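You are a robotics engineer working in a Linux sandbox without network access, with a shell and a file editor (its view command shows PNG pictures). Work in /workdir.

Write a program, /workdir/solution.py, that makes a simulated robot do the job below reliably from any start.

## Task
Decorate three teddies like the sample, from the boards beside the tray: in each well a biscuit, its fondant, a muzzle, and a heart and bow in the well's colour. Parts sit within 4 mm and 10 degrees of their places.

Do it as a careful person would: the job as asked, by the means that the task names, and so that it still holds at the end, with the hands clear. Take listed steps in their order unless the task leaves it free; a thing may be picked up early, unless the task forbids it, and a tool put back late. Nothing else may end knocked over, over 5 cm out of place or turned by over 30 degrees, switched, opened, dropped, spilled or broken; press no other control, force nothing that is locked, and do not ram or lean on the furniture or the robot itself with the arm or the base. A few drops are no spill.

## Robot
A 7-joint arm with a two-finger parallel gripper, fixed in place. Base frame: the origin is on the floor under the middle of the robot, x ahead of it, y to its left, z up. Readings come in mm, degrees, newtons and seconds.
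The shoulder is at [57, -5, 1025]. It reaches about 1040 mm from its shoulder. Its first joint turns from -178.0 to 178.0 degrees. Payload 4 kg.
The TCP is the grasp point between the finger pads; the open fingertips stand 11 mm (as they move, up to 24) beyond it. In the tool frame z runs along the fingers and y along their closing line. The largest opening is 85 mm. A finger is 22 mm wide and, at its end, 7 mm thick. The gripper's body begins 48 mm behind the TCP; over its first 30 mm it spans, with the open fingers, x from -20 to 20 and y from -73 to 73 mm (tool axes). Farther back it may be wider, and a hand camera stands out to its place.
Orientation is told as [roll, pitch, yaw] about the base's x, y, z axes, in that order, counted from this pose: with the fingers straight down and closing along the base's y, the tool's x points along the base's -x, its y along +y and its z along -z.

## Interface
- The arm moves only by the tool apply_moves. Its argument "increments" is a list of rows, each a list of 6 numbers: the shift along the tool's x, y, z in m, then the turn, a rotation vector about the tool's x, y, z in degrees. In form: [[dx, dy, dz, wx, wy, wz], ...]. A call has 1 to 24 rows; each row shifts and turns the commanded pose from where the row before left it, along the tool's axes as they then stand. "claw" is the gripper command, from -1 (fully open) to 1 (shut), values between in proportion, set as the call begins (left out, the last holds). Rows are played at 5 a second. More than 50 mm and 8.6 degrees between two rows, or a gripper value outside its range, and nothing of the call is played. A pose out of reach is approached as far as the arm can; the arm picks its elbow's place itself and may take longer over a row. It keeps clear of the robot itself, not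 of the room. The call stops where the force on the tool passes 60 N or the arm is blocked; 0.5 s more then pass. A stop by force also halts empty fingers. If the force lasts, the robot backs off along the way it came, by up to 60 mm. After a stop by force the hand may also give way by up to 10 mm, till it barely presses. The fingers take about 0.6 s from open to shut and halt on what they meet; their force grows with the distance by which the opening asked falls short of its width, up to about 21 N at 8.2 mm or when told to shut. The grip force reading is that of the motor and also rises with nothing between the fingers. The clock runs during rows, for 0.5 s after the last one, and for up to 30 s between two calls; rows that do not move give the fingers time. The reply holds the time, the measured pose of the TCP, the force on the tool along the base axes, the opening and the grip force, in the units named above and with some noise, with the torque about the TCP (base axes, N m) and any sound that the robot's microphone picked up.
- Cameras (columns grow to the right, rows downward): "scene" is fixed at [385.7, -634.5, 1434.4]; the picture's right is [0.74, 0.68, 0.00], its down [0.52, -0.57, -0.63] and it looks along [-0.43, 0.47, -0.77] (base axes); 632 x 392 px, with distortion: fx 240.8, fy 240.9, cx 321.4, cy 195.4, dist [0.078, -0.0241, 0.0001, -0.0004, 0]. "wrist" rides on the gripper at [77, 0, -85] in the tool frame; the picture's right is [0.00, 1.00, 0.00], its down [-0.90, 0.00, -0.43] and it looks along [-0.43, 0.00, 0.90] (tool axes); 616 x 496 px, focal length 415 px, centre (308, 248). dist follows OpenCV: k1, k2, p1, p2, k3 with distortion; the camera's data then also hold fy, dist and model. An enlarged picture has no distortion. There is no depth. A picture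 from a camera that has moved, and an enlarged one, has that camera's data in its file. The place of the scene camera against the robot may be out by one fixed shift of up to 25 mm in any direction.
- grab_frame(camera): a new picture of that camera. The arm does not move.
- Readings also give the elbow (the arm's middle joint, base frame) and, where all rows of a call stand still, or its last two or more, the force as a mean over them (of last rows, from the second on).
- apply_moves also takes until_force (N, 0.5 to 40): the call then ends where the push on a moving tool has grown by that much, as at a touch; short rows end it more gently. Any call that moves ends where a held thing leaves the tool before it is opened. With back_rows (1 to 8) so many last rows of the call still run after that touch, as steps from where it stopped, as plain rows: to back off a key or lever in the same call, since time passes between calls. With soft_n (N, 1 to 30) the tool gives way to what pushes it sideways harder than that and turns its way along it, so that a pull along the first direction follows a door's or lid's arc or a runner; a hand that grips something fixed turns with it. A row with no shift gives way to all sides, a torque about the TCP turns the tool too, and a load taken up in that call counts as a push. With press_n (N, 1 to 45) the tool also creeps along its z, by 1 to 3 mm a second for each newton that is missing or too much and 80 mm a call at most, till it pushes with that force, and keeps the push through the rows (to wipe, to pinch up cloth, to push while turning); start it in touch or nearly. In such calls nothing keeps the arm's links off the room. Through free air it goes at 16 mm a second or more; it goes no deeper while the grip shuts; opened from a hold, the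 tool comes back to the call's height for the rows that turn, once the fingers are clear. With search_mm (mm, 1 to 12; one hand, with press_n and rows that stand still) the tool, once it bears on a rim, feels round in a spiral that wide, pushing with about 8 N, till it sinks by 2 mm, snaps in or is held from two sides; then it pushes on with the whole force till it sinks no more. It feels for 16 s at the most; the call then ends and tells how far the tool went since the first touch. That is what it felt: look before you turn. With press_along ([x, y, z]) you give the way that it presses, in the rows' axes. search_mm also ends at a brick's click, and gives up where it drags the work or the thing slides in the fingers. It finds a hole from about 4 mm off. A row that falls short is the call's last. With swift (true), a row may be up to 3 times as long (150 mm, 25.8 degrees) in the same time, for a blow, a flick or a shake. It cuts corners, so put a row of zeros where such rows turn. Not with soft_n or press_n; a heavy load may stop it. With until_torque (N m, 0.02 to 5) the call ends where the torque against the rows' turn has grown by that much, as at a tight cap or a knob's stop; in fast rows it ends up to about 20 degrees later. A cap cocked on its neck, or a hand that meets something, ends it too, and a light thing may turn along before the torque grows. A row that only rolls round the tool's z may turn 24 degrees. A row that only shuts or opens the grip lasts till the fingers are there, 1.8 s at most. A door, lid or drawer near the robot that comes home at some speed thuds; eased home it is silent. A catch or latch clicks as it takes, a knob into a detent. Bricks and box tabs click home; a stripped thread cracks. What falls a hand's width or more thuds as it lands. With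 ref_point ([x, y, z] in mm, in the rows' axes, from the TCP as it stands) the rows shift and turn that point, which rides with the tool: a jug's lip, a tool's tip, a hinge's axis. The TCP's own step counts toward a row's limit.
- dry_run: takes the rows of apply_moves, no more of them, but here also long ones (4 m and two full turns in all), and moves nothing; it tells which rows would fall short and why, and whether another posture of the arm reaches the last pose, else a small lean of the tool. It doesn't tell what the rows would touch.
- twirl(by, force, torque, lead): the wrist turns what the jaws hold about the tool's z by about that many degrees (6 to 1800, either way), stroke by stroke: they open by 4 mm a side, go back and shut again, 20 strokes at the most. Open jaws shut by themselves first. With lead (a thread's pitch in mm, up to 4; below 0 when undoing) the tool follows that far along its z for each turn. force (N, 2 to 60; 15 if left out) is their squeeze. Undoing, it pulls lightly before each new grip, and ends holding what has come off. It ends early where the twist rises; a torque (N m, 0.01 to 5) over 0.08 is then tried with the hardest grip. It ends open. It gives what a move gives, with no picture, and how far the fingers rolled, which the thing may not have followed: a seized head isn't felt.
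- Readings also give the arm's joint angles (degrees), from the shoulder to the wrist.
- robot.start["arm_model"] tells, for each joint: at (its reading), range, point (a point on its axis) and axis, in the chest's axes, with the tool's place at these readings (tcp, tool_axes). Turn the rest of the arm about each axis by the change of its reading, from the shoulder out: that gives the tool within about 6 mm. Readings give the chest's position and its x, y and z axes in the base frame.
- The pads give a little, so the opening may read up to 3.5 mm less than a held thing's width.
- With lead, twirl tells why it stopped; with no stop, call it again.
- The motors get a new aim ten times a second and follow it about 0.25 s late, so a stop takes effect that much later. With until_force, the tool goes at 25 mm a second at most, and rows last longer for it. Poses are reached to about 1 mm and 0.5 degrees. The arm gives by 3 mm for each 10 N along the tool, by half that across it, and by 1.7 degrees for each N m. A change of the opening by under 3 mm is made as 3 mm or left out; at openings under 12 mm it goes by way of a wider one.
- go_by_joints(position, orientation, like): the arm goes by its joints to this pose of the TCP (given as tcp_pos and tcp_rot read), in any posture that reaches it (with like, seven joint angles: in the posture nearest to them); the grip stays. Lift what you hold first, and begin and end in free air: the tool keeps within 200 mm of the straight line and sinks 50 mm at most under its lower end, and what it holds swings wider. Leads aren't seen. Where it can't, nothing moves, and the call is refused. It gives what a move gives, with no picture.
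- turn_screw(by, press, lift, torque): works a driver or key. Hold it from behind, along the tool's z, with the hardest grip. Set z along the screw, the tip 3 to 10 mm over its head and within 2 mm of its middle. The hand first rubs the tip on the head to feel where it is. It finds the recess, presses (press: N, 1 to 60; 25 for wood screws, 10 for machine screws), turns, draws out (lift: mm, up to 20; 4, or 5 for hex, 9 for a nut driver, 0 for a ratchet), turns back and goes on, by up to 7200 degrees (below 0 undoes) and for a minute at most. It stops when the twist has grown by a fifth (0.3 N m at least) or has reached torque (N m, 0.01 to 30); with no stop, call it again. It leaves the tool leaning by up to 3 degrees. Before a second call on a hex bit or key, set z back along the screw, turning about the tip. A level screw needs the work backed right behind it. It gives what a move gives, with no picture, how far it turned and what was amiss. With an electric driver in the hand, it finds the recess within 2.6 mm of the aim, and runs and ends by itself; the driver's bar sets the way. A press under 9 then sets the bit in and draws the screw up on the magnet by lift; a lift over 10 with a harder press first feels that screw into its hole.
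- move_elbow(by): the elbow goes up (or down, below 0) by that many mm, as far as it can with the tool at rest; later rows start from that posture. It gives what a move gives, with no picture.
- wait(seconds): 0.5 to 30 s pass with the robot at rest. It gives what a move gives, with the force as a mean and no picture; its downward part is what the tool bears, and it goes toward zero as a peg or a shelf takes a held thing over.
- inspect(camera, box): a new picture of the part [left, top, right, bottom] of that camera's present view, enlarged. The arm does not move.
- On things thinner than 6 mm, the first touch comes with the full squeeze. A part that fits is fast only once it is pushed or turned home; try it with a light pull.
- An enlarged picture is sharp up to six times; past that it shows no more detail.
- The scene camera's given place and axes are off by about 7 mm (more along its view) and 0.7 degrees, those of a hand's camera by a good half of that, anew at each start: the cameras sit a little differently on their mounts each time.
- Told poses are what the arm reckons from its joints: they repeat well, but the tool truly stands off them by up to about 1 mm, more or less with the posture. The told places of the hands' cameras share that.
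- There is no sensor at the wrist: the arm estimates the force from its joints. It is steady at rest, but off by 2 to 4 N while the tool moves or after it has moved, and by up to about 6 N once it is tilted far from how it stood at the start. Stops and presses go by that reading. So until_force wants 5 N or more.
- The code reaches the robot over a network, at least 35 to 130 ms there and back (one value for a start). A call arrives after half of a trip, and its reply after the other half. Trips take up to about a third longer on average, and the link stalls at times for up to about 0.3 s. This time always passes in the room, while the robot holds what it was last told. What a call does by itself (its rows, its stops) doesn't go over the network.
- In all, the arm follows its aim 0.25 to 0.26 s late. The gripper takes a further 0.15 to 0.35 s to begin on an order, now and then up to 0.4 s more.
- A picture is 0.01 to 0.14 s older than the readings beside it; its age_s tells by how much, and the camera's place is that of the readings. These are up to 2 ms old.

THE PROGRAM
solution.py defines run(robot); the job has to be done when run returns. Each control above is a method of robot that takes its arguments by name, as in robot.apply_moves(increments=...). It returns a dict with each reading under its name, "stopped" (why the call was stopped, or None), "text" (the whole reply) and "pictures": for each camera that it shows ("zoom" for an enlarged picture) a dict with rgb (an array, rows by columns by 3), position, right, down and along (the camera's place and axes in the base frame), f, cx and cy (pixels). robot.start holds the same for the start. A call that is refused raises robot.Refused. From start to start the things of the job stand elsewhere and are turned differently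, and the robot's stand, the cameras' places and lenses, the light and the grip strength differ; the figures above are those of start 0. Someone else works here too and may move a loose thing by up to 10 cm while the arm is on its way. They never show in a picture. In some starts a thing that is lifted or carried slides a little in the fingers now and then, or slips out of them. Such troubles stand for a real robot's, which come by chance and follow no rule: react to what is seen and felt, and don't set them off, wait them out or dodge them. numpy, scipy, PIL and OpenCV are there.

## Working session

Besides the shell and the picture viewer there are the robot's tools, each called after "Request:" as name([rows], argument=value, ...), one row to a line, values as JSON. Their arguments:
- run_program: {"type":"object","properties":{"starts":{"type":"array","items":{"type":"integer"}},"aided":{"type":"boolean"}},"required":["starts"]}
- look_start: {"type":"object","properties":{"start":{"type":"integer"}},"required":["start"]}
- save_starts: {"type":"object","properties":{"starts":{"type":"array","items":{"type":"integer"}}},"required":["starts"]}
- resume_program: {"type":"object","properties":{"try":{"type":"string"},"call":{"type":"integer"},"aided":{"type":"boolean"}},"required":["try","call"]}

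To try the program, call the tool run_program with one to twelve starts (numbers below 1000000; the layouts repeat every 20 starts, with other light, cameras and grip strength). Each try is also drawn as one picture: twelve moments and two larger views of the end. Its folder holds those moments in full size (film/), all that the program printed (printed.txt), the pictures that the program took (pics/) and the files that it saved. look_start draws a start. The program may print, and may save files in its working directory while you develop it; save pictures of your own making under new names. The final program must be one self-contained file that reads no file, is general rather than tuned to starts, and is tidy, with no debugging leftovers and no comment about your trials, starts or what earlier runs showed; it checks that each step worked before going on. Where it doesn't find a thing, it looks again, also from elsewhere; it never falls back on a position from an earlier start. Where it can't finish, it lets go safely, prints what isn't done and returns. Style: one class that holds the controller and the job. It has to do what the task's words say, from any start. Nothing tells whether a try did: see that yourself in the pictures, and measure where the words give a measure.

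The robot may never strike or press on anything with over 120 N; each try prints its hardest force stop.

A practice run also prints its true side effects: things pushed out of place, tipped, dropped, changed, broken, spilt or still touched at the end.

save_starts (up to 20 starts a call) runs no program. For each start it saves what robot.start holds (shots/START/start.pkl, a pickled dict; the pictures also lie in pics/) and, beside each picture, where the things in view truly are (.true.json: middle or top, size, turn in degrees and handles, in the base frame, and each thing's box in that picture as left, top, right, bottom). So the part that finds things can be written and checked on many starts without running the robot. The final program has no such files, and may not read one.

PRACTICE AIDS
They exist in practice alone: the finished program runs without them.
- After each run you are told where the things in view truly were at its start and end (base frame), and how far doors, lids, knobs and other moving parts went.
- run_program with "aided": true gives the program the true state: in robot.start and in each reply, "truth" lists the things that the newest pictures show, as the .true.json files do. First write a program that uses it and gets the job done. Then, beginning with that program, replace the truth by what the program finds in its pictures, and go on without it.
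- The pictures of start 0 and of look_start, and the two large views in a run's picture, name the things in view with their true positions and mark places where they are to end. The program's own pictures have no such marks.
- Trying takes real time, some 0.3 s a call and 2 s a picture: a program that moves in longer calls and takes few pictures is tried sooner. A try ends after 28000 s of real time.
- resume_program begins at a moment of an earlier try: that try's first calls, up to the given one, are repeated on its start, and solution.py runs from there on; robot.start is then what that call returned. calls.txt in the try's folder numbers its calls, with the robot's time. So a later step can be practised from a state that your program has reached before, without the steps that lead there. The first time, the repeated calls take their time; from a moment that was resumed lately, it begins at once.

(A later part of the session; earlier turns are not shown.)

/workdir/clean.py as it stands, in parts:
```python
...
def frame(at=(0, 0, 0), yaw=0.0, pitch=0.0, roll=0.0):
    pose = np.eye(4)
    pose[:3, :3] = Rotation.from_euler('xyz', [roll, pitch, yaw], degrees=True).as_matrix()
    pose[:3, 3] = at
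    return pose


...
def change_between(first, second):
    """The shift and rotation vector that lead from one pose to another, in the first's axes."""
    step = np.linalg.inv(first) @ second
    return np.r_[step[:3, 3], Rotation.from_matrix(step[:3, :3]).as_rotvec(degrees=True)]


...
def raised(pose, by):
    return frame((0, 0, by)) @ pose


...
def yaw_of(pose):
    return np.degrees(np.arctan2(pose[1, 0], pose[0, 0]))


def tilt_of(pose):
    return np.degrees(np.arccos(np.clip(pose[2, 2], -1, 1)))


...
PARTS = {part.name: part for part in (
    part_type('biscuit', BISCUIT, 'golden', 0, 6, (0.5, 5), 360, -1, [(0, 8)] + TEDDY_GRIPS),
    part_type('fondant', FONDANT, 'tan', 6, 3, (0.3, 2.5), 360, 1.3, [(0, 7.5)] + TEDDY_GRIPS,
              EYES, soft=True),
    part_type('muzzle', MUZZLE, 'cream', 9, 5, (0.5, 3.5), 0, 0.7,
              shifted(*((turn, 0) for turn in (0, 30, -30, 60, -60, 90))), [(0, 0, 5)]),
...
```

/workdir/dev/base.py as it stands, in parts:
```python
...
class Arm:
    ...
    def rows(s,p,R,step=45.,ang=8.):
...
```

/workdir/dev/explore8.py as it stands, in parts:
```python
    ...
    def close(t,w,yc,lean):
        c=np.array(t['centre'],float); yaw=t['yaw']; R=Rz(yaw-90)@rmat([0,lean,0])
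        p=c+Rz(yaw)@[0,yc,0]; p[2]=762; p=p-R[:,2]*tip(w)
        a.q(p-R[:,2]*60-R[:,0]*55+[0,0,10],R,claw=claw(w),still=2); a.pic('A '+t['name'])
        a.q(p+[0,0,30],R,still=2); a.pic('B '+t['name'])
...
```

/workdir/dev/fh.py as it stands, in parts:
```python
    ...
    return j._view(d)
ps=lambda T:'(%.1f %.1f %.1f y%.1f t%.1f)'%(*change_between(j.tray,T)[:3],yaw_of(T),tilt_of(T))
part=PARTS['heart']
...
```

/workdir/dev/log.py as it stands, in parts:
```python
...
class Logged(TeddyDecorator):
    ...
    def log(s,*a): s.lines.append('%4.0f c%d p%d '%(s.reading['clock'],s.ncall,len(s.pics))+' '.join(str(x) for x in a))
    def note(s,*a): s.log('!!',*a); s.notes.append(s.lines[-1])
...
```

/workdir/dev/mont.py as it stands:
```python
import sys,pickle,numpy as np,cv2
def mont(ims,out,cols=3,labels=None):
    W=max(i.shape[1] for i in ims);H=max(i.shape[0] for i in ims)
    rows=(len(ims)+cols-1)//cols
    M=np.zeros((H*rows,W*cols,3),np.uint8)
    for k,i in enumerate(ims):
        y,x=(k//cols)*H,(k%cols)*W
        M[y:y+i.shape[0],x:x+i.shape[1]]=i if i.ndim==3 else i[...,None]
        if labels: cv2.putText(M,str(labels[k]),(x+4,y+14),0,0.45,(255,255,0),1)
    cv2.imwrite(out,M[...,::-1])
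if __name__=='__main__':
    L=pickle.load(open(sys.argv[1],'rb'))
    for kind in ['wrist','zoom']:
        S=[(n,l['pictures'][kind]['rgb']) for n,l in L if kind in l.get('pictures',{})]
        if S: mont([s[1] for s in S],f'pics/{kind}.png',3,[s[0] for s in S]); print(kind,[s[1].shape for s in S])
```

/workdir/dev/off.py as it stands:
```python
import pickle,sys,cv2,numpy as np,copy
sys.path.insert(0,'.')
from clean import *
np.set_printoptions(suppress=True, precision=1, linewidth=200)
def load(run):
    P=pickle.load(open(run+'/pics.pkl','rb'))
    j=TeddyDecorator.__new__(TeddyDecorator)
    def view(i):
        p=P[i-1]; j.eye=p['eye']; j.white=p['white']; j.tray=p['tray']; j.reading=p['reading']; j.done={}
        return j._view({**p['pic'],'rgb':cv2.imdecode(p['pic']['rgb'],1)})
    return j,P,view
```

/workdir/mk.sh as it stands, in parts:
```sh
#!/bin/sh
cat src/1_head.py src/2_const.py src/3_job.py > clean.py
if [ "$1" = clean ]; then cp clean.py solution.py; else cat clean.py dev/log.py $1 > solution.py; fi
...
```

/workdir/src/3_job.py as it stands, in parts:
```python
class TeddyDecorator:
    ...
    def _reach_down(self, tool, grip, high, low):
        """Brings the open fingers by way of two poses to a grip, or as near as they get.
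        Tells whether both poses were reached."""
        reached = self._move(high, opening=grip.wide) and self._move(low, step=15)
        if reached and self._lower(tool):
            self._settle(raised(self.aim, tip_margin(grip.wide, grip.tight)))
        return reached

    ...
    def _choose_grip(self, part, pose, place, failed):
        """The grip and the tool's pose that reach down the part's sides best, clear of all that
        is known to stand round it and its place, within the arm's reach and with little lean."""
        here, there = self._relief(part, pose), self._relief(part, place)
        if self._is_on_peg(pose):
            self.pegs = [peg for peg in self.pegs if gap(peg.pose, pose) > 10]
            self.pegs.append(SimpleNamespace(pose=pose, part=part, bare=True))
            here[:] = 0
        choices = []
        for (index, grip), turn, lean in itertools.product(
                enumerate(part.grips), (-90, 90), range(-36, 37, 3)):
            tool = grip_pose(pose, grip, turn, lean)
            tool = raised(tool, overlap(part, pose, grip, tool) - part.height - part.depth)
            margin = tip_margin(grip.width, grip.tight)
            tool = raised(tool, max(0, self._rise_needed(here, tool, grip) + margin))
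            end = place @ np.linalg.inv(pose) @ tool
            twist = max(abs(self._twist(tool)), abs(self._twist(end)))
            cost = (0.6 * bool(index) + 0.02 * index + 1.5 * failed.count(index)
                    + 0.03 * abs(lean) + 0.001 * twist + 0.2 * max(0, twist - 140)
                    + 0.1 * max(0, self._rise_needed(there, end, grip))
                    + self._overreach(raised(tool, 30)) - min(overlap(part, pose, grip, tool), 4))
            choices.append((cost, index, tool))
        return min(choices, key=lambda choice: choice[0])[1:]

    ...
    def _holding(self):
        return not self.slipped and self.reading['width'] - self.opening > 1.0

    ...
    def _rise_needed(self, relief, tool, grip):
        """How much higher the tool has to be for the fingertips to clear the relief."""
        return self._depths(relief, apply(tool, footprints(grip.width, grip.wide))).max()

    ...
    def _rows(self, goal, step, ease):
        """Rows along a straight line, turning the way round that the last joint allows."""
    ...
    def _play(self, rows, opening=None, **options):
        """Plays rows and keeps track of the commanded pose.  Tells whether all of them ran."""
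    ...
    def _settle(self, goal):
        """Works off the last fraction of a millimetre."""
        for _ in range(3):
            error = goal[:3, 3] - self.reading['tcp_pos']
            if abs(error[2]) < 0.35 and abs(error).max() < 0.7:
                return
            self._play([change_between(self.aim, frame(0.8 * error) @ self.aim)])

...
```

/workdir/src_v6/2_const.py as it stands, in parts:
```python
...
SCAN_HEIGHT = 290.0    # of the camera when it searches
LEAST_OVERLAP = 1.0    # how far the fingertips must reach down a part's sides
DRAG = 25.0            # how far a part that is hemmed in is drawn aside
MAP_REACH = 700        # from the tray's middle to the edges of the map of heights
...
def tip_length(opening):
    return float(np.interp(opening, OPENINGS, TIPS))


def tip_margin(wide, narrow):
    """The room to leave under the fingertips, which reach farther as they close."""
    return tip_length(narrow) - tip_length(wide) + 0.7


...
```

```bash
cd /workdir && for v in src_v2 src_v3 src_v4 src_v5; do echo == $v; grep -n -i -A2 "def tip_margin" $v/*.py | cut -c1-150; grep -n "margin\|_rise_needed(here" $v/3_job.py | cut -c1-150; done; for r in 025_start115 027_start117 028_start117; do echo $r; grep -n "margin\|_rise_needed(here" runs/$r/solution.py | cut -c1-150; done; grep -B6 -A3 "force on the tool" runs/0[23]*/log.txt | grep -v "locate\|scan" | cut -c6-175 | head -50
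```

```text
== src_v2
== src_v3
182:            tool = raised(tool, max(0, self._rise_needed(here, tool, grip.width) + 0.2))
== src_v4
src_v4/2_const.py:156:def tip_margin(wide, narrow):
src_v4/2_const.py-157-    """The room to leave under the fingertips, which reach farther as they close."""
src_v4/2_const.py-158-    return tip_length(narrow) - tip_length(wide) + 0.5
195:            self._settle(raised(self.aim, tip_margin(wide, grip.width - SQUEEZE)))
213:            margin = tip_margin(grip.width, grip.width - SQUEEZE)
214:            tool = raised(tool, max(0, self._rise_needed(here, tool, grip.width) + margin))
== src_v5
src_v5/2_const.py:156:def tip_margin(wide, narrow):
src_v5/2_const.py-157-    """The room to leave under the fingertips, which reach farther as they close."""
src_v5/2_const.py-158-    return tip_length(narrow) - tip_length(wide) + 0.5
195:            self._settle(raised(self.aim, tip_margin(wide, grip.width - SQUEEZE)))
213:            margin = tip_margin(grip.width, grip.width - SQUEEZE)
214:            tool = raised(tool, max(0, self._rise_needed(here, tool, grip.width) + margin))
025_start115
492:            tool = raised(tool, max(0, self._rise_needed(here, tool, grip.width) + 0.2))
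027_start117
503:            tool = raised(tool, max(0, self._rise_needed(here, tool, grip.width) + 0.2))
028_start117
243:def tip_margin(wide, narrow):
514:            self._settle(raised(self.aim, tip_margin(wide, grip.width - SQUEEZE)))
532:            margin = tip_margin(grip.width, grip.width - SQUEEZE)
533:            tool = raised(tool, max(0, self._rise_needed(here, tool, grip.width) + margin))
028_start124/log.txt- 309 c195 p54 !! DROP (1, 'fondant')
028_start124/log.txt- 312 c197 p54 swing [  3.  17. -41.] [ 13.  15. -29.] 
028_start124/log.txt- 316 c202 p57  measure fondant None (408.2 317.0 761.0 y-37.2 t0.0) true(407 317 z761-764 y-37 t0)  sh1.00
028_start124/log.txt- 316 c202 p57   choose 0 tilt 0 overlap 2.0 twist 10
028_start124/log.txt: 322 c206 p57 !! stop stopped in row 1: the force on the tool passed its limit at 60 N (the  [413.1, 322.6, 786.6] 36.0
028_start124/log.txt- 322 c206 p57   grip ask 35.5 w 36.0 F 0.1 overlap -0.5
028_start124/log.txt- 324 c208 p57 !!  pick failed fondant true(402 320 z759-766 y-35 t3)
```

```bash
cd /workdir && python - <<'E'
def edit(p,pairs):
    s=open(p).read()
    for a,b in pairs:
        assert s.count(a)==1,(s.count(a),a)
        s=s.replace(a,b)
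    open(p,'w').write(s)
edit('src/2_const.py',[('''def tip_margin(wide, narrow):
    """The room to leave under the fingertips, which reach farther as they close."""
    return tip_length(narrow) - tip_length(wide) + 0.7


''',''),('''DRAG = 25.0 ''','''TIP_CLEARANCE = 0.4    # under the fingertips as they meet a part that lies on the ground
DRAG = 25.0 ''')])
edit('src/3_job.py',[('''            self._settle(raised(self.aim, tip_margin(grip.wide, grip.tight)))
''','''            growth = tip_length(grip.width) - tip_length(grip.wide)
            self._settle(raised(self.aim, growth + TIP_CLEARANCE))
'''),('''            margin = tip_margin(grip.width, grip.tight)
            tool = raised(tool, max(0, self._rise_needed(here, tool, grip) + margin))
''','''            tool = raised(tool, max(0, self._rise_needed(here, tool, grip) + TIP_CLEARANCE))
''')])
E
grep -n tip_margin src/* dev/*.py; cat dev/drop.py dev/nasty.py; python - <<'E'
import glob,re,collections
C=collections.defaultdict(lambda:[0,0])
for f in sorted(glob.glob('runs/0[234]*/log.txt')):
    L=open(f).read().splitlines()
    for i,l in enumerate(L):
        m=re.search(r'choose (\d+) tilt (\S+) overlap (\S+)',l); n=re.search(r'measure (\w+)',L[i-1])
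        if m and n and any('grip ask' in x for x in L[i+1:i+3]):
            ok=not any('pick failed' in x for x in L[i+1:i+5])
            k=('small' if n[1] in('heart','bow','muzzle') else n[1],min(4,int(float(m[3])*2)/2)); C[k][0]+=ok; C[k][1]+=1
for k in sorted(C): print(k,C[k],end='; ')
E
```

```text
class X(Logged):
    """Lets go of each part once, at a random point of its way, to exercise the recovery."""
    dropped=None
    def _fill(s,well,part):
        if s.dropped is None: s.dropped=set(); s.rng=np.random.default_rng(int(time.time()))
        s.key=(well,part.name); super()._fill(well,part)
    def _move(s,goal,opening=None,step=45.0,careful=False):
        if careful and step==25 and s.key not in s.dropped and s._holding():
            s.dropped.add(s.key); rows=s._rows(goal,step,True); k=int(s.rng.integers(1,len(rows)-2))
            if s._play(rows[:k]) :
                s._play(rows[k:k+4],s.opening+12); s.slipped=True; s.note('DROP',s.key)
            return
        super()._move(goal,opening,step,careful)
Logged=X
class X(Logged):
    """Lets go of some parts once over a tight spot."""
    dropped=None
    def _fill(s,well,part):
        if s.dropped is None: s.dropped=set(); s.rng=np.random.default_rng(int(time.time()))
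        s.key=(well,part.name); super()._fill(well,part)
    def _put(s,seen,place,grip,hold):
        part=seen.part; r=s.rng; well=s.key[0]
        if s.key in s.dropped or part.name=='biscuit' or (part.large and well==0) or (not part.large and r.random()<0.35):
            s.dropped.add(s.key); return super()._put(seen,place,grip,hold)
        s.dropped.add(s.key); sg=r.choice([-1,1])
        if part.large: spot=s.tray@frame((43+r.uniform(-6,6),r.uniform(-5,10),0)) if r.random()<.5 else seen.pose@frame((-41+r.uniform(-3,3),r.uniform(-10,10),0))
        elif r.random()<0.75: spot=s.tray@frame(((well-1)*86+sg*r.uniform(24,43),r.uniform(-12,15),0),r.uniform(-20,20))
        else: spot=seen.pose@frame((sg*r.uniform(12,18),r.uniform(-8,8),0))
        spot=frame(spot[:3,3],yaw_of(spot))
        s._move(s._at_carry_height(spot@np.linalg.inv(hold),part,grip,hold),step=25,careful=True)
        s._grip(grip.width+8); s.note('DROP',s.key); return False
Logged=X
('biscuit', 3.5) [3, 3]; ('biscuit', 4) [125, 127]; ('fondant', -0.5) [0, 1]; ('fondant', 0.5) [1, 1]; ('fondant', 1.5) [1, 5]; ('fondant', 2.0) [3, 8]; ('fondant', 2.5) [14, 19]; ('fondant', 3.0) [9, 16]; ('fondant', 3.5) [20, 24]; ('fondant', 4) [135, 141]; ('small', 0.5) [1, 2]; ('small', 1.0) [1, 6]; ('small', 1.5) [1, 7]; ('small', 2.0) [5, 7]; ('small', 2.5) [2, 4]; ('small', 3.0) [8, 11]; ('small', 3.5) [36, 40]; ('small', 4) [517, 545]; 
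```

```bash
cd /workdir && sed -i 's/^LEAST_OVERLAP = 1.0 /LEAST_OVERLAP = 1.3 /' src/2_const.py && cat > dev/drop2.py <<'E'
class X(Logged):
    """Lets go of each fondant once, at a random point of its way; no decorations."""
    dropped=None
    def _is_due(s,well,part): return part.large and super()._is_due(well,part)
    def _missing(s): return [m for m in super()._missing() if m.startswith(('bis','fon'))]
    def _fill(s,well,part):
        if s.dropped is None: s.dropped=set(); s.rng=np.random.default_rng(int(time.time()))
        s.key=(well,part.name); super()._fill(well,part)
    def _move(s,goal,opening=None,step=45.0,careful=False):
        if careful and step==25 and s.key[1]=='fondant' and s.key not in s.dropped and s._holding():
            s.dropped.add(s.key); rows=s._rows(goal,step,True); k=int(s.rng.integers(1,len(rows)-2))
            if s._play(rows[:k]) :
                s._play(rows[k:k+4],s.opening+12); s.slipped=True; s.note('DROP',s.key)
            return False
        return super()._move(goal,opening,step,careful)
    def score(s): pass
Logged=X
E
./mk.sh dev/drop2.py
```

```text
(no output)
```

Request:
run_program(starts=[134,135,136,137,138,139], aided=true)

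```text
start 134: the program ran to its end; ended at 300 s after 213 calls; force stops 0; side effects: none; picture: runs/043_start134/film.png
truly, at the start (base frame, mm): teddy tray middle [469.0, 395.0, 754.0], turned -62.0 degrees; bare teddy biscuit middle [212.0, 701.0, 765.0], turned -51.0 degrees; fondant teddy cover middle [640.0, 250.0, 764.0], turned -41.0 degrees; tummy heart middle [694.0, 95.0, 764.0], turned -41.0 degrees; sugar bow middle [584.0, 151.0, 765.0], turned -41.0 degrees; bare teddy biscuit middle [264.0, 637.0, 765.0], turned -51.0 degrees; fondant teddy cover middle [702.0, 197.0, 764.0], turned -41.0 degrees; tummy heart middle [573.0, 200.0, 764.0], turned -41.0 degrees; sugar bow middle [644.0, 99.0, 765.0], turned -41.0 degrees; bare teddy biscuit middle [316.0, 574.0, 765.0], turned -51.0 degrees; fondant teddy cover middle [764.0, 143.0, 764.0], turned -41.0 degrees; tummy heart middle [634.0, 147.0, 764.0], turned -41.0 degrees; sugar bow middle [705.0, 47.0, 764.0], turned -41.0 degrees; drying board middle [668.0, 157.0, 756.0], turned -41.0 degrees
truly, at the end (base frame, mm): teddy tray middle [469.0, 395.0, 754.0], turned -62.0 degrees; bare teddy biscuit middle [431.0, 471.0, 758.0], turned -62.0 degrees; fondant teddy cover middle [432.0, 472.0, 763.0], turned -61.0 degrees; tummy heart middle [694.0, 95.0, 764.0], turned -41.0 degrees; sugar bow middle [584.0, 151.0, 765.0], turned -41.0 degrees; bare teddy biscuit middle [472.0, 397.0, 758.0], turned -62.0 degrees; fondant teddy cover middle [473.0, 397.0, 763.0], turned -61.0 degrees; tummy heart middle [573.0, 200.0, 764.0], turned -41.0 degrees; sugar bow middle [645.0, 99.0, 764.0], turned -41.0 degrees; bare teddy biscuit middle [514.0, 321.0, 758.0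], turned -62.0 degrees; fondant teddy cover middle [513.0, 322.0, 763.0], turned -62.0 degrees; tummy heart middle [634.0, 147.0, 764.0], turned -41.0 degrees; sugar bow middle [705.0, 47.0, 764.0], turned -41.0 degrees; rolling pin middle [678.0, 452.0, 763.0], turned 170.0 degrees; drying board middle [668.0, 157.0, 756.0], turned -41.0 degrees; fondant heart middle [740.0, 563.0, 759.0]
truly, parts that move: pink gift box lid turns from 0 (shut) to 125 (open) degrees: -0 at the start, -0 to -0 on the way, -0 at the end; kitchen scale tare button slides from 0 (shut) to 2 (open) mm: -0 at the start, -0 to -0 on the way, -0 at the end
All three teddies are decorated.
cpu 30 pics 59 notes 7 slips 0

start 135: the program ran to its end; ended at 321 s after 222 calls; force stops 0; side effects: none; picture: runs/043_start135/film.png
truly, at the start (base frame, mm): teddy tray middle [430.0, 360.0, 754.0], turned -45.0 degrees; bare teddy biscuit middle [195.0, 644.0, 765.0], turned -45.0 degrees; fondant teddy cover middle [616.0, 216.0, 764.0], turned -45.0 degrees; sugar muzzle middle [184.0, 517.0, 764.0], turned -45.0 degrees; tummy heart middle [658.0, 58.0, 764.0], turned -45.0 degrees; sugar bow middle [552.0, 121.0, 765.0], turned -45.0 degrees; bare teddy biscuit middle [253.0, 586.0, 765.0], turned -45.0 degrees; fondant teddy cover middle [674.0, 158.0, 764.0], turned -45.0 degrees; sugar muzzle middle [216.0, 485.0, 764.0], turned -45.0 degrees; tummy heart middle [545.0, 171.0, 764.0], turned -45.0 degrees; sugar bow middle [609.0, 65.0, 765.0], turned -45.0 degrees; bare teddy biscuit middle [311.0, 528.0, 765.0], turned -45.0 degrees; fondant teddy cover middle [732.0, 100.0, 764.0], turned -45.0 degrees; sugar muzzle middle [248.0, 453.0, 764.0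], turned -45.0 degrees; tummy heart middle [602.0, 114.0, 764.0], turned -45.0 degrees; sugar bow middle [666.0, 8.0, 764.0], turned -45.0 degrees
truly, at the end (base frame, mm): teddy tray middle [430.0, 360.0, 754.0], turned -45.0 degrees; bare teddy biscuit middle [372.0, 425.0, 758.0], turned -45.0 degrees; fondant teddy cover middle [373.0, 424.0, 763.0], turned -45.0 degrees; sugar muzzle middle [184.0, 517.0, 764.0], turned -45.0 degrees; sugar bow middle [552.0, 121.0, 765.0], turned -45.0 degrees; bare teddy biscuit middle [433.0, 363.0, 758.0], turned -45.0 degrees; fondant teddy cover middle [434.0, 364.0, 763.0], turned -45.0 degrees; sugar muzzle middle [216.0, 485.0, 764.0], turned -45.0 degrees; tummy heart middle [545.0, 171.0, 764.0], turned -45.0 degrees; bare teddy biscuit middle [493.0, 302.0, 758.0], turned -45.0 degrees; fondant teddy cover middle [492.0, 302.0, 763.0], turned -46.0 degrees; sugar muzzle middle [248.0, 453.0, 764.0], turned -45.0 degrees; tummy heart middle [602.0, 114.0, 764.0], turned -45.0 degrees; rolling pin middle [643.0, 416.0, 763.0], turned 170.0 degrees; drying board middle [637.0, 121.0, 756.0], turned -45.0 degrees; kitchen scale middle [843.0, 253.0, 759.0], turned -45.0 degrees
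All three teddies are decorated.
cpu 30 pics 59 notes 7 slips 0

start 136: the program ran to its end; ended at 311 s after 221 calls; force stops 0; side effects: none; picture: runs/043_start136/film.png
truly, at the start (base frame, mm): teddy tray middle [459.0, 406.0, 754.0], turned -49.0 degrees; bare teddy biscuit middle [203.0, 694.0, 765.0], turned -40.0 degrees; fondant teddy cover middle [651.0, 274.0, 764.0], turned -48.0 degrees; sugar muzzle middle [203.0, 567.0, 764.0], turned -40.0 degrees; tummy heart middle [685.0, 114.0, 764.0], turned -48.0 degrees; bare teddy biscuit middle [266.0, 641.0, 765.0], turned -40.0 degrees; fondant teddy cover middle [706.0, 214.0, 764.0], turned -48.0 degrees; sugar muzzle middle [237.0, 538.0, 764.0], turned -40.0 degrees; tummy heart middle [578.0, 232.0, 764.0], turned -48.0 degrees; sugar bow middle [636.0, 123.0, 765.0], turned -48.0 degrees; bare teddy biscuit middle [328.0, 588.0, 765.0], turned -40.0 degrees; fondant teddy cover middle [761.0, 153.0, 764.0], turned -48.0 degrees; sugar muzzle middle [272.0, 509.0, 764.0], turned -40.0 degrees; tummy heart middle [632.0, 173.0, 764.0], turned -48.0 degrees; sugar bow middle [690.0, 64.0, 764.0], turned -48.0 degrees; biscuit board middle [232.0, 601.0, 756.0], turned -40.0 degrees
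truly, at the end (base frame, mm): teddy tray middle [459.0, 406.0, 754.0], turned -49.0 degrees; bare teddy biscuit middle [405.0, 474.0, 758.0], turned -49.0 degrees; fondant teddy cover middle [405.0, 473.0, 763.0], turned -49.0 degrees; tummy heart middle [685.0, 114.0, 764.0], turned -48.0 degrees; sugar bow middle [583.0, 183.0, 765.0], turned -48.0 degrees; bare teddy biscuit middle [462.0, 410.0, 758.0], turned -49.0 degrees; fondant teddy cover middle [462.0, 409.0, 763.0], turned -49.0 degrees; tummy heart middle [578.0, 233.0, 764.0], turned -48.0 degrees; sugar bow middle [636.0, 124.0, 765.0], turned -48.0 degrees; bare teddy biscuit middle [519.0, 344.0, 758.0], turned -49.0 degrees; fondant teddy cover middle [520.0, 344.0, 763.0], turned -49.0 degrees; tummy heart middle [632.0, 173.0, 764.0], turned -48.0 degrees; sugar bow middle [690.0, 64.0, 764.0], turned -48.0 degrees; rolling pin middle [679.0, 451.0, 763.0], turned 170.0 degrees; drying board middle [667.0, 179.0, 756.0], turned -48.0 degrees; fondant heart middle [740.0, 563.0, 759.0]
truly, parts that move: kitchen scale tare button slides from 0 (shut) to 2 (open) mm: -0 at the start, -0 to -0 on the way, -0 at the end; pink gift box lid turns from 0 (shut) to 125 (open) degrees: -0 at the start, -0 to -0 on the way, -0 at the end
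All three teddies are decorated.
cpu 30 pics 59 notes 7 slips 0

start 137: the program ran to its end; ended at 312 s after 211 calls; force stops 0; side effects: none; picture: runs/043_start137/film.png
truly, at the start (base frame, mm): teddy tray middle [480.0, 474.0, 754.0], turned -48.0 degrees; bare teddy biscuit middle [229.0, 755.0, 765.0], turned -48.0 degrees; fondant teddy cover middle [649.0, 315.0, 764.0], turned -38.0 degrees; sugar muzzle middle [212.0, 629.0, 764.0], turned -48.0 degrees; tummy heart middle [711.0, 163.0, 764.0], turned -38.0 degrees; sugar bow middle [598.0, 213.0, 765.0], turned -38.0 degrees; bare teddy biscuit middle [284.0, 694.0, 765.0], turned -48.0 degrees; fondant teddy cover middle [714.0, 264.0, 764.0], turned -38.0 degrees; sugar muzzle middle [242.0, 596.0, 764.0], turned -48.0 degrees; tummy heart middle [584.0, 261.0, 764.0], turned -38.0 degrees; sugar bow middle [661.0, 164.0, 765.0], turned -38.0 degrees; bare teddy biscuit middle [339.0, 634.0, 765.0], turned -48.0 degrees; fondant teddy cover middle [778.0, 214.0, 764.0], turned -38.0 degrees; sugar muzzle middle [273.0, 562.0, 764.0], turned -48.0 degrees; tummy heart middle [647.0, 212.0, 764.0], turned -38.0 degrees; sugar bow middle [724.0, 114.0, 764.0], turned -38.0 degrees
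truly, at the end (base frame, mm): teddy tray middle [480.0, 474.0, 754.0], turned -48.0 degrees; bare teddy biscuit middle [426.0, 541.0, 758.0], turned -48.0 degrees; fondant teddy cover middle [426.0, 542.0, 763.0], turned -48.0 degrees; sugar muzzle middle [212.0, 629.0, 764.0], turned -48.0 degrees; tummy heart middle [711.0, 163.0, 764.0], turned -38.0 degrees; sugar bow middle [598.0, 213.0, 765.0], turned -38.0 degrees; bare teddy biscuit middle [484.0, 478.0, 758.0], turned -48.0 degrees; fondant teddy cover middle [485.0, 478.0, 763.0], turned -48.0 degrees; sugar muzzle middle [242.0, 596.0, 764.0], turned -48.0 degrees; tummy heart middle [585.0, 261.0, 764.0], turned -38.0 degrees; bare teddy biscuit middle [541.0, 413.0, 758.0], turned -48.0 degrees; fondant teddy cover middle [542.0, 414.0, 763.0], turned -48.0 degrees; sugar muzzle middle [273.0, 562.0, 764.0], turned -48.0 degrees; tummy heart middle [648.0, 212.0, 764.0], turned -38.0 degrees; rolling pin middle [678.0, 522.0, 763.0], turned 170.0 degrees; drying board middle [682.0, 223.0, 756.0], turned -38.0 degrees
truly, parts that move: pink gift box lid turns from 0 (shut) to 125 (open) degrees: -0 at the start, -0 to -0 on the way, -0 at the end; kitchen scale tare button slides from 0 (shut) to 2 (open) mm: -0 at the start, -0 to -0 on the way, -0 at the end
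All three teddies are decorated.
cpu 31 pics 59 notes 6 slips 0

start 138: the program ran to its end; ended at 642 s after 462 calls; force stops 0; side effects: td fondant0 broken; td fondant2 broken; picture: runs/043_start138/film.png
truly, at the start (base frame, mm): teddy tray middle [497.0, 394.0, 754.0], turned -48.0 degrees; bare teddy biscuit middle [182.0, 692.0, 765.0], turned -34.0 degrees; fondant teddy cover middle [676.0, 243.0, 764.0], turned -55.0 degrees; sugar muzzle middle [195.0, 566.0, 764.0], turned -34.0 degrees; tummy heart middle [692.0, 80.0, 764.0], turned -55.0 degrees; sugar bow middle [598.0, 160.0, 765.0], turned -55.0 degrees; bare teddy biscuit middle [250.0, 646.0, 765.0], turned -34.0 degrees; fondant teddy cover middle [724.0, 176.0, 764.0], turned -55.0 degrees; sugar muzzle middle [233.0, 541.0, 764.0], turned -34.0 degrees; tummy heart middle [599.0, 210.0, 764.0], turned -55.0 degrees; sugar bow middle [644.0, 95.0, 765.0], turned -55.0 degrees; bare teddy biscuit middle [318.0, 600.0, 765.0], turned -34.0 degrees; fondant teddy cover middle [771.0, 109.0, 764.0], turned -55.0 degrees; sugar muzzle middle [270.0, 515.0, 764.0], turned -34.0 degrees; tummy heart middle [645.0, 145.0, 764.0], turned -55.0 degrees; sugar bow middle [690.0, 30.0, 764.0], turned -55.0 degrees
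truly, at the end (base frame, mm): teddy tray middle [497.0, 393.0, 754.0], turned -48.0 degrees; bare teddy biscuit middle [443.0, 461.0, 758.0], turned -48.0 degrees; fondant teddy cover middle [537.0, 379.0, 762.0], turned -51.0 degrees; sugar muzzle middle [195.0, 566.0, 764.0], turned -34.0 degrees; tummy heart middle [692.0, 80.0, 764.0], turned -55.0 degrees; sugar bow middle [598.0, 160.0, 765.0], turned -55.0 degrees; bare teddy biscuit middle [500.0, 395.0, 758.0], turned -49.0 degrees; fondant teddy cover middle [443.0, 460.0, 763.0], turned -48.0 degrees; sugar muzzle middle [233.0, 541.0, 764.0], turned -34.0 degrees; tummy heart middle [599.0, 210.0, 764.0], turned -55.0 degrees; sugar bow middle [644.0, 95.0, 765.0], turned -55.0 degrees; bare teddy biscuit middle [557.0, 331.0, 758.0], turned -48.0 degrees; fondant teddy cover middle [500.0, 396.0, 766.0], turned -50.0 degrees; sugar muzzle middle [270.0, 515.0, 764.0], turned -34.0 degrees; tummy heart middle [645.0, 145.0, 764.0], turned -55.0 degrees; sugar bow middle [690.0, 30.0, 764.0], turned -55.0 degrees
Not done: fondant in the green well
cpu 56 pics 162 notes 19 slips 2

start 139: the program ran to its end; ended at 308 s after 209 calls; force stops 0; side effects: none; picture: runs/043_start139/film.png
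truly, at the start (base frame, mm): teddy tray middle [473.0, 365.0, 754.0], turned -41.0 degrees; bare teddy biscuit middle [189.0, 629.0, 765.0], turned -39.0 degrees; fondant teddy cover middle [667.0, 170.0, 764.0], turned -50.0 degrees; tummy heart middle [696.0, 9.0, 764.0], turned -50.0 degrees; sugar bow middle [596.0, 81.0, 765.0], turned -50.0 degrees; bare teddy biscuit middle [252.0, 577.0, 765.0], turned -39.0 degrees; fondant teddy cover middle [720.0, 108.0, 764.0], turned -50.0 degrees; tummy heart middle [593.0, 131.0, 764.0], turned -50.0 degrees; sugar bow middle [648.0, 20.0, 765.0], turned -50.0 degrees; bare teddy biscuit middle [316.0, 525.0, 765.0], turned -39.0 degrees; fondant teddy cover middle [773.0, 46.0, 764.0], turned -50.0 degrees; tummy heart middle [645.0, 70.0, 764.0], turned -50.0 degrees; sugar bow middle [700.0, -41.0, 764.0], turned -50.0 degrees; rolling pin middle [678.0, 381.0, 763.0], turned 170.0 degrees; drying board middle [680.0, 74.0, 756.0], turned -50.0 degrees; fondant heart middle [692.0, 534.0, 759.0]
truly, at the end (base frame, mm): teddy tray middle [473.0, 365.0, 754.0], turned -41.0 degrees; bare teddy biscuit middle [411.0, 425.0, 758.0], turned -42.0 degrees; fondant teddy cover middle [411.0, 424.0, 763.0], turned -41.0 degrees; tummy heart middle [696.0, 9.0, 764.0], turned -50.0 degrees; sugar bow middle [596.0, 81.0, 765.0], turned -50.0 degrees; bare teddy biscuit middle [476.0, 368.0, 758.0], turned -42.0 degrees; fondant teddy cover middle [477.0, 369.0, 763.0], turned -41.0 degrees; tummy heart middle [593.0, 131.0, 764.0], turned -50.0 degrees; sugar bow middle [648.0, 20.0, 765.0], turned -50.0 degrees; bare teddy biscuit middle [540.0, 312.0, 758.0], turned -42.0 degrees; fondant teddy cover middle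 [541.0, 312.0, 763.0], turned -42.0 degrees; tummy heart middle [645.0, 70.0, 764.0], turned -50.0 degrees; sugar bow middle [700.0, -41.0, 764.0], turned -50.0 degrees; rolling pin middle [678.0, 381.0, 763.0], turned 170.0 degrees; fondant heart middle [692.0, 534.0, 759.0]; fondant heart middle [740.0, 492.0, 759.0]
truly, parts that move: pink gift box lid turns from 0 (shut) to 125 (open) degrees: -0 at the start, -0 to -0 on the way, -0 at the end; kitchen scale tare button slides from 0 (shut) to 2 (open) mm: -0 at the start, -0 to -0 on the way, -0 at the end
All three teddies are decorated.
cpu 30 pics 59 notes 8 slips 0
```

```bash
cd /workdir && python dev/digest.py runs/043_start13*; awk '/FILL 0 fondant/{f=1} f' runs/043_start138/log.txt | grep -v "locate\|scan\|swing" | cut -c1-150 | head -60
```

```text
== runs/043_start134
0 fondant: D p34(-5,t7) g0/2.9 =0.4/0
1 fondant: D p42(6,t0) g0/2.6 =0.5/0
2 fondant: D p50(0,t9) g3/4.3 =1.2/0
== runs/043_start135
0 fondant: D p34(6,t0) g0/2.6 =1.0/0
1 fondant: D =1.3/0
2 fondant: D p50(-2,t12) g2/3.9 =1.2/0
== runs/043_start136
0 fondant: D p34(-7,t12) g2/4.1 =1.2/0
1 fondant: D p42(6,t0) g0/2.6 =0.6/0
2 fondant: D =0.7/0
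== runs/043_start137
0 fondant: D p34(6,t0) g0/2.6 =1.1/0
1 fondant: D p42(0,t12) g2/4.3 =1.2/0
2 fondant: D p50(0,t9) g6/4.3 =1.0/0
== runs/043_start138
0 fondant: D p34(3,t4)~t0 g0/2.6 x p37(3,t4)~t0 g3/3.4 x p40(3,t4)~t0 g1/2.6 S x g2/4.3 =0.4/0
1 fondant: D p51(6,t3) g2/4.3 =0.6/0(6,t6) p57(6,t6) T =0.1/0(6,t7) p63(6,t7) g0/3.5 =1.0/0(6,t6) p69(6,t6) g3/4.2 S x p72(6,t6)~t0
2 fondant: !FAIL
2 fondant: !FAIL
2 fondant: !FAIL
2 fondant: !FAIL
2 fondant: !FAIL
2 fondant: !FAIL
== runs/043_start139
0 fondant: D p34(-5,t10) g5/3.8 =1.1/0
1 fondant: D p42(-5,t6) g6/3.9 =1.1/0
2 fondant: D p50(-6,t10) g2/4.0 =0.4/-1
 154 c100 p29 FILL 0 fondant
 158 c104 p31  measure fondant None (676.3 242.5 762.6 y-54.7 t0.0) true(676 243 z762-766 y-55 t0)  
 158 c104 p31   choose 0 tilt 0 overlap 4.3 twist 14
 165 c108 p31   grip ask 34.6 w 36.4 F 10.5 overlap 4.0
 171 c111 p31 !! DROP (0, 'fondant')
 171 c111 p31 !!  put failed fondant true(535 383 z758-766 y-53 t4)
 176 c117 p34  measure fondant None (534.9 382.8 761.6 y-52.7 t0.0) true(535 383 z758-766 y-53 t4)  
 176 c117 p34   choose 0 tilt 0 overlap 2.6 twist -2
 183 c121 p34   grip ask 34.6 w 33.1 F 0.8 overlap 1.8
 186 c123 p34 !!  pick failed fondant true(535 381 z758-766 y-58 t4)
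 191 c129 p37  measure fondant None (535.1 380.9 761.6 y-57.8 t0.0) true(535 381 z758-766 y-58 t4)  
 191 c129 p37   choose 3 tilt 6 overlap 3.4 twist 85
 201 c134 p37   grip ask 49.9 w 49.1 F 2.7 overlap 1.4
 205 c136 p37 !!  pick failed fondant true(538 384 z758-766 y-55 t4)
 212 c142 p40  measure fondant None (538.0 383.5 761.6 y-54.7 t0.0) true(538 384 z758-766 y-55 t4)  
 212 c142 p40   choose 1 tilt 0 overlap 2.6 twist -4
 219 c146 p40 !! stop SLIP [524.7, 373.7, 782.0] 50.4
 219 c146 p40   grip ask 49.8 w 50.4 F 0.2 overlap 1.6
 222 c148 p40 !!  pick failed fondant true(539 384 z753-768 y-55 t10)
 228 c154 p43  measure fondant None (723.8 175.6 762.6 y-54.7 t0.0) true(724 176 z762-765 y-55 t0)  
 228 c154 p43   choose 2 tilt 0 overlap 4.3 twist -71
 236 c158 p43   grip ask 49.9 w 52.4 F 9.1 overlap 3.6
 244 c162 p44 !!   held fondant [ 0.  0.  0. -0.] (443.2 461.3 777.6 y-48.3 t0.2) true(444 462 z775-785 y-48 t7) w 52.4
 255 c170 p46  measure fondant 0 (443.6 460.4 761.6 y-47.7 t0.0) true(444 460 z761-764 y-48 t0) [ 0.2 -0.3  0.5] 
 255 c170 p46 FILL 1 fondant
 261 c174 p48  measure fondant None (771.1 109.1 762.6 y-54.7 t0.0) true(771 109 z762-765 y-55 t0)  
 261 c174 p48   choose 0 tilt 3 overlap 4.3 twist 26
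 267 c178 p48   grip ask 34.6 w 36.7 F 13.2 overlap 3.8
 274 c181 p48 !! DROP (1, 'fondant')
 274 c181 p48 !!  put failed fondant true(539 384 z754-768 y-55 t10)
 279 c187 p51  measure fondant None (540.0 358.1 763.6 y-49.4 t3.2) true(540 358 z761-767 y-49 t3)  
 279 c187 p51   choose 2 tilt 3 overlap 4.3 twist -88
 292 c194 p51   grip ask 49.9 w 52.4 F 11.4 overlap 3.4
 295 c197 p52 !!   held fondant [0. 0. 0. 0.] (501.3 397.1 777.0 y-48.1 t0.0) true(501 395 z776-782 y-48 t3) w 52.4
 306 c205 p54  measure fondant 1 (500.6 395.5 766.8 y-49.1 t7.0) true(500 395 z761-771 y-48 t6) [ 0.6 -0.1 -0.4] 
 312 c211 p57  measure fondant None (500.4 395.2 765.7 y-49.1 t6.8) true(500 395 z761-771 y-48 t6)  
 312 c211 p57   choose 0 tilt 7 overlap 4.3 twist -1
 320 c217 p57   grip ask 34.6 w 37.6 F 13.0 overlap 4.6
 322 c220 p58   held fondant [-0.4 -1.7  0.  -0. ] (498.8 395.6 778.1 y-48.4 t0.1) true(499 395 z773-784 y-48 t6) w 37.6
 326 c222 p58 !! stop touch [507.4, 402.6, 787.7] 37.6
 332 c228 p60  measure fondant 1 (500.6 396.1 764.8 y-48.2 t5.3) true(501 396 z761-771 y-47 t7) [0.1 0.1 0.3] 
 338 c234 p63  measure fondant None (500.3 395.9 764.1 y-48.0 t5.8) true(501 396 z761-771 y-47 t7)  
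 338 c234 p63   choose 0 tilt 6 overlap 3.5 twist -0
 345 c239 p63   grip ask 34.6 w 37.3 F 10.6 overlap 3.4
 348 c242 p64   held fondant [ 0.1 -0.3  0.  -0.2] (500.1 395.9 777.6 y-48.8 t0.1) true(500 396 z775-783 y-49 t3) w 37.3
 359 c253 p66  measure fondant 1 (500.8 395.7 761.6 y-48.8 t5.1) true(501 396 z761-771 y-48 t6) [ 0.9  0.4 -0.3] 
 365 c259 p69  measure fondant None (501.1 395.9 763.6 y-48.9 t5.0) true(501 396 z761-771 y-48 t6)  
 365 c259 p69   choose 3 tilt 5 overlap 4.2 twist -89
 376 c266 p69 !! stop SLIP [510.9, 384.1, 783.9] 50.4
 376 c266 p69   grip ask 49.9 w 50.4 F 0.3 overlap 3.0
 379 c268 p69 !!  pick failed fondant true(500 396 z761-771 y-50 t6)
 386 c274 p72  measure fondant None (500.0 395.7 761.6 y-49.6 t0.0) true(500 396 z761-771 y-50 t6)  
 386 c274 p72 FILL 2 fondant
 425 c301 p85 !! fill failed 2 fondant
 425 c301 p85 FILL 2 fondant
 464 c328 p98 !! fill failed 2 fondant
 470 c336 p102 FILL 2 fondant
 509 c363 p115 !! fill failed 2 fondant
 509 c363 p115 FILL 2 fondant
 548 c390 p128 !! fill failed 2 fondant
```

```bash
cd /workdir && cat dev/show.py | head -12; python dev/show.py runs/043_start138 33 34 37 40 42 44 46 51 54
```

```text
import pickle,sys,cv2,numpy as np
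sys.path.insert(0,'dev')
from mont import mont
P=pickle.load(open(sys.argv[1]+'/pics.pkl','rb')); idx=[int(x) for x in sys.argv[2:]]
ims=[(255*(cv2.imdecode(P[i-1]['pic']['rgb'],1)/255)**.75).astype(np.uint8) for i in idx]
mont(ims,'pics/a.png',min(3,len(ims)) if len(ims)!=4 else 2,[f"{i} {P[i-1]['tag']}" for i in idx])
```

View /workdir/pics/a.png

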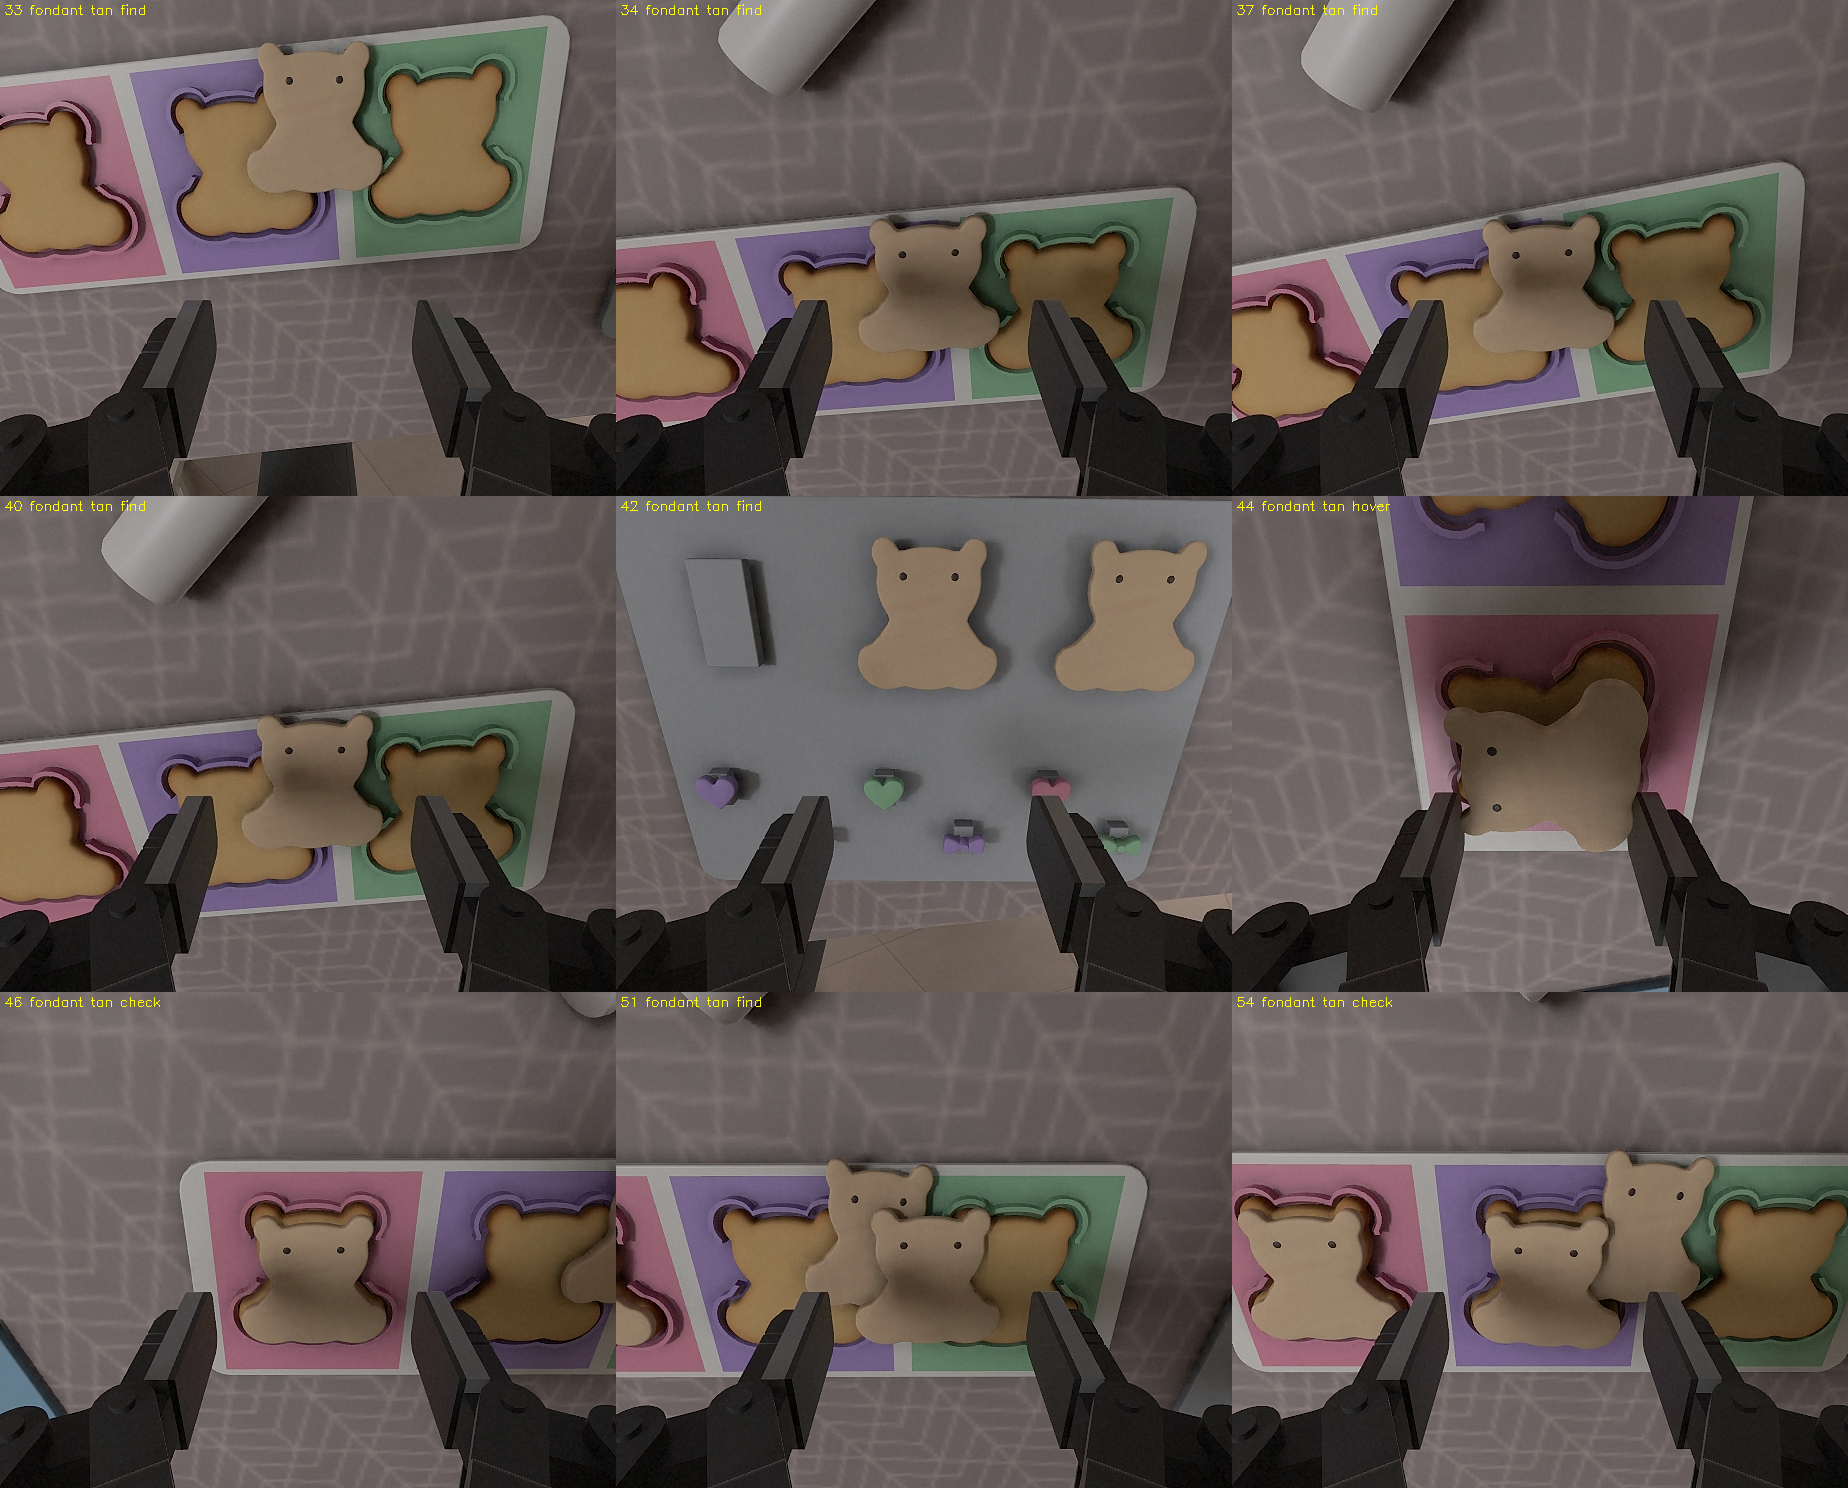

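```bash
cd /workdir && awk '/FILL 0 fondant/{f=1} f' runs/043_start138/log.txt | grep "locate\|scan" | cut -c1-150 | head -12; cat > dev/fh3.py <<'E'
import sys,re,glob; sys.path.insert(0,'dev')
from off import *
ps=lambda T:'(%.1f %.1f %.1f y%.1f t%.1f)'%(*change_between(j.tray,T)[:3],yaw_of(T),tilt_of(T))
part=PARTS['fondant']
# real slips: distance from the pick
D=[]
for f in sorted(glob.glob('runs/*/log.txt')):
    at=None
    for l in open(f):
        m=re.search(r'measure (\w+) None \((\S+) (\S+)',l)
        if m: at=(m[1],float(m[2]),float(m[3])); held=False
        if 'grip ask' in l: held=True
        m=re.search(r'stop SLIP \[(\S+), (\S+), (\S+)\]',l)
        if m and at and held: D.append((at[0][:3],int(np.hypot(float(m[1])-at[1],float(m[2])-at[2]))))
print([d for d in D if d[1]>25])
# raw fits of fondants on the tray against the truth
for f in sorted(glob.glob('runs/0[234]*/log.txt')):
    L=open(f).read().splitlines(); j=None
    for i,l in enumerate(L[:-1]):
        m=re.search(r'p(\d+) +locate fondant \((\S+) (\S+) (\S+) y(\S+) t(\S+)\) m (\S+)',l)
        t=re.search(r'measure fondant \S+ \(\S+ \S+ (\S+) y\S+ t(\S+)\) true\(\S+ \S+ z(\d+)-(\d+) y\S+ t(\d+)',L[i+1])
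        if m and t and (float(m[6])>0 or int(t[5])>1 or abs(float(m[4])-float(t[1]))>1.5) and float(t[2])==0:
            if j is None: j,P,view=load(f[:-8])
            j.tray=P[int(m[1])-1]['tray']; x,y,_=change_between(j.tray,frame([float(m[2]),float(m[3]),0]))[:3]
            print(f[5:-8],m[1],'off %.0f'%np.hypot(x-86*np.clip(round(x/86),-1,1),y-4),'raw z',m[4],'t',m[6],'used z',t[1],'true',t[3],t[4],'t',t[5])
E
python dev/fh3.py | awk 'NR==1 || !/off [0-3] /' ; python dev/fh3.py | grep -c "off [0-3] "
```

```text
 158 c104 p31   locate fondant (676.3 242.5 762.5 y-54.7 t0.0) m 1.00 dots 4
 173 c113 p32 scan [493. 424.] [(723, 176), (771, 109), (533, 383)] true(535 383 z758-766 y-53 t4)
 176 c117 p34   locate fondant (534.7 382.7 761.2 y-53.0 t3.7) m 1.00 dots 4
 187 c125 p35 scan [541. 387.] [(723, 176), (771, 109), (534, 381)] true(535 381 z758-766 y-58 t4)
 191 c129 p37   locate fondant (534.9 380.9 761.1 y-58.2 t4.1) m 1.00 dots 4
 208 c138 p38 scan [542. 371.] [(723, 176), (771, 109), (537, 384)] true(538 384 z758-766 y-55 t4)
 212 c142 p40   locate fondant (537.8 383.4 760.7 y-55.1 t4.0) m 1.00 dots 4
 223 c150 p41 scan [525. 374.] [(723, 176), (771, 109)] true(539 384 z753-768 y-55 t10)
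 228 c154 p43   locate fondant (723.7 175.6 762.5 y-54.7 t0.0) m 1.00 dots 4
 255 c170 p46   locate fondant (443.0 459.7 759.5 y-47.8 t0.0) m 0.84 dots 4
 261 c174 p48   locate fondant (771.0 108.9 762.0 y-54.7 t0.0) m 1.00 dots 4
 276 c183 p49 scan [514. 392.] [(540, 358)] true(539 384 z754-768 y-55 t10)
[('bis', 237), ('bis', 231), ('muz', 189), ('bis', 175), ('hea', 81), ('bis', 96), ('bow', 84), ('bow', 248), ('bow', 26), ('bis', 112), ('muz', 158), ('bow', 39), ('bis', 169), ('bow', 117), ('bow', 384), ('bis', 252), ('fon', 261), ('bis', 212), ('hea', 83), ('fon', 179), ('hea', 135), ('bow', 85), ('bow', 75), ('fon', 116)]
025_start115 43 off 42 raw z 761.4 t 0.0 used z 761.5 true 759 766 t 3
025_start115 46 off 43 raw z 761.3 t 0.0 used z 761.5 true 759 766 t 3
027_start114 44 off 46 raw z 760.3 t 5.0 used z 761.2 true 757 767 t 6
027_start117 118 off 42 raw z 765.7 t 0.0 used z 765.7 true 762 769 t 3
028_start117 102 off 39 raw z 765.6 t 0.0 used z 765.6 true 763 769 t 3
028_start117 165 off 39 raw z 761.1 t 0.0 used z 761.5 true 758 766 t 3
028_start124 60 off 42 raw z 761.4 t 0.0 used z 761.0 true 759 766 t 3
028_start124 63 off 41 raw z 759.9 t 0.0 used z 761.0 true 759 766 t 3
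028_start124 68 off 39 raw z 759.7 t 0.0 used z 761.0 true 759 766 t 3
028_start124 71 off 40 raw z 759.7 t 0.0 used z 761.0 true 759 766 t 3
043_start138 34 off 37 raw z 761.2 t 3.7 used z 761.6 true 758 766 t 4
043_start138 37 off 38 raw z 761.1 t 4.1 used z 761.6 true 758 766 t 4
043_start138 40 off 40 raw z 760.7 t 4.0 used z 761.6 true 758 766 t 4
6
```

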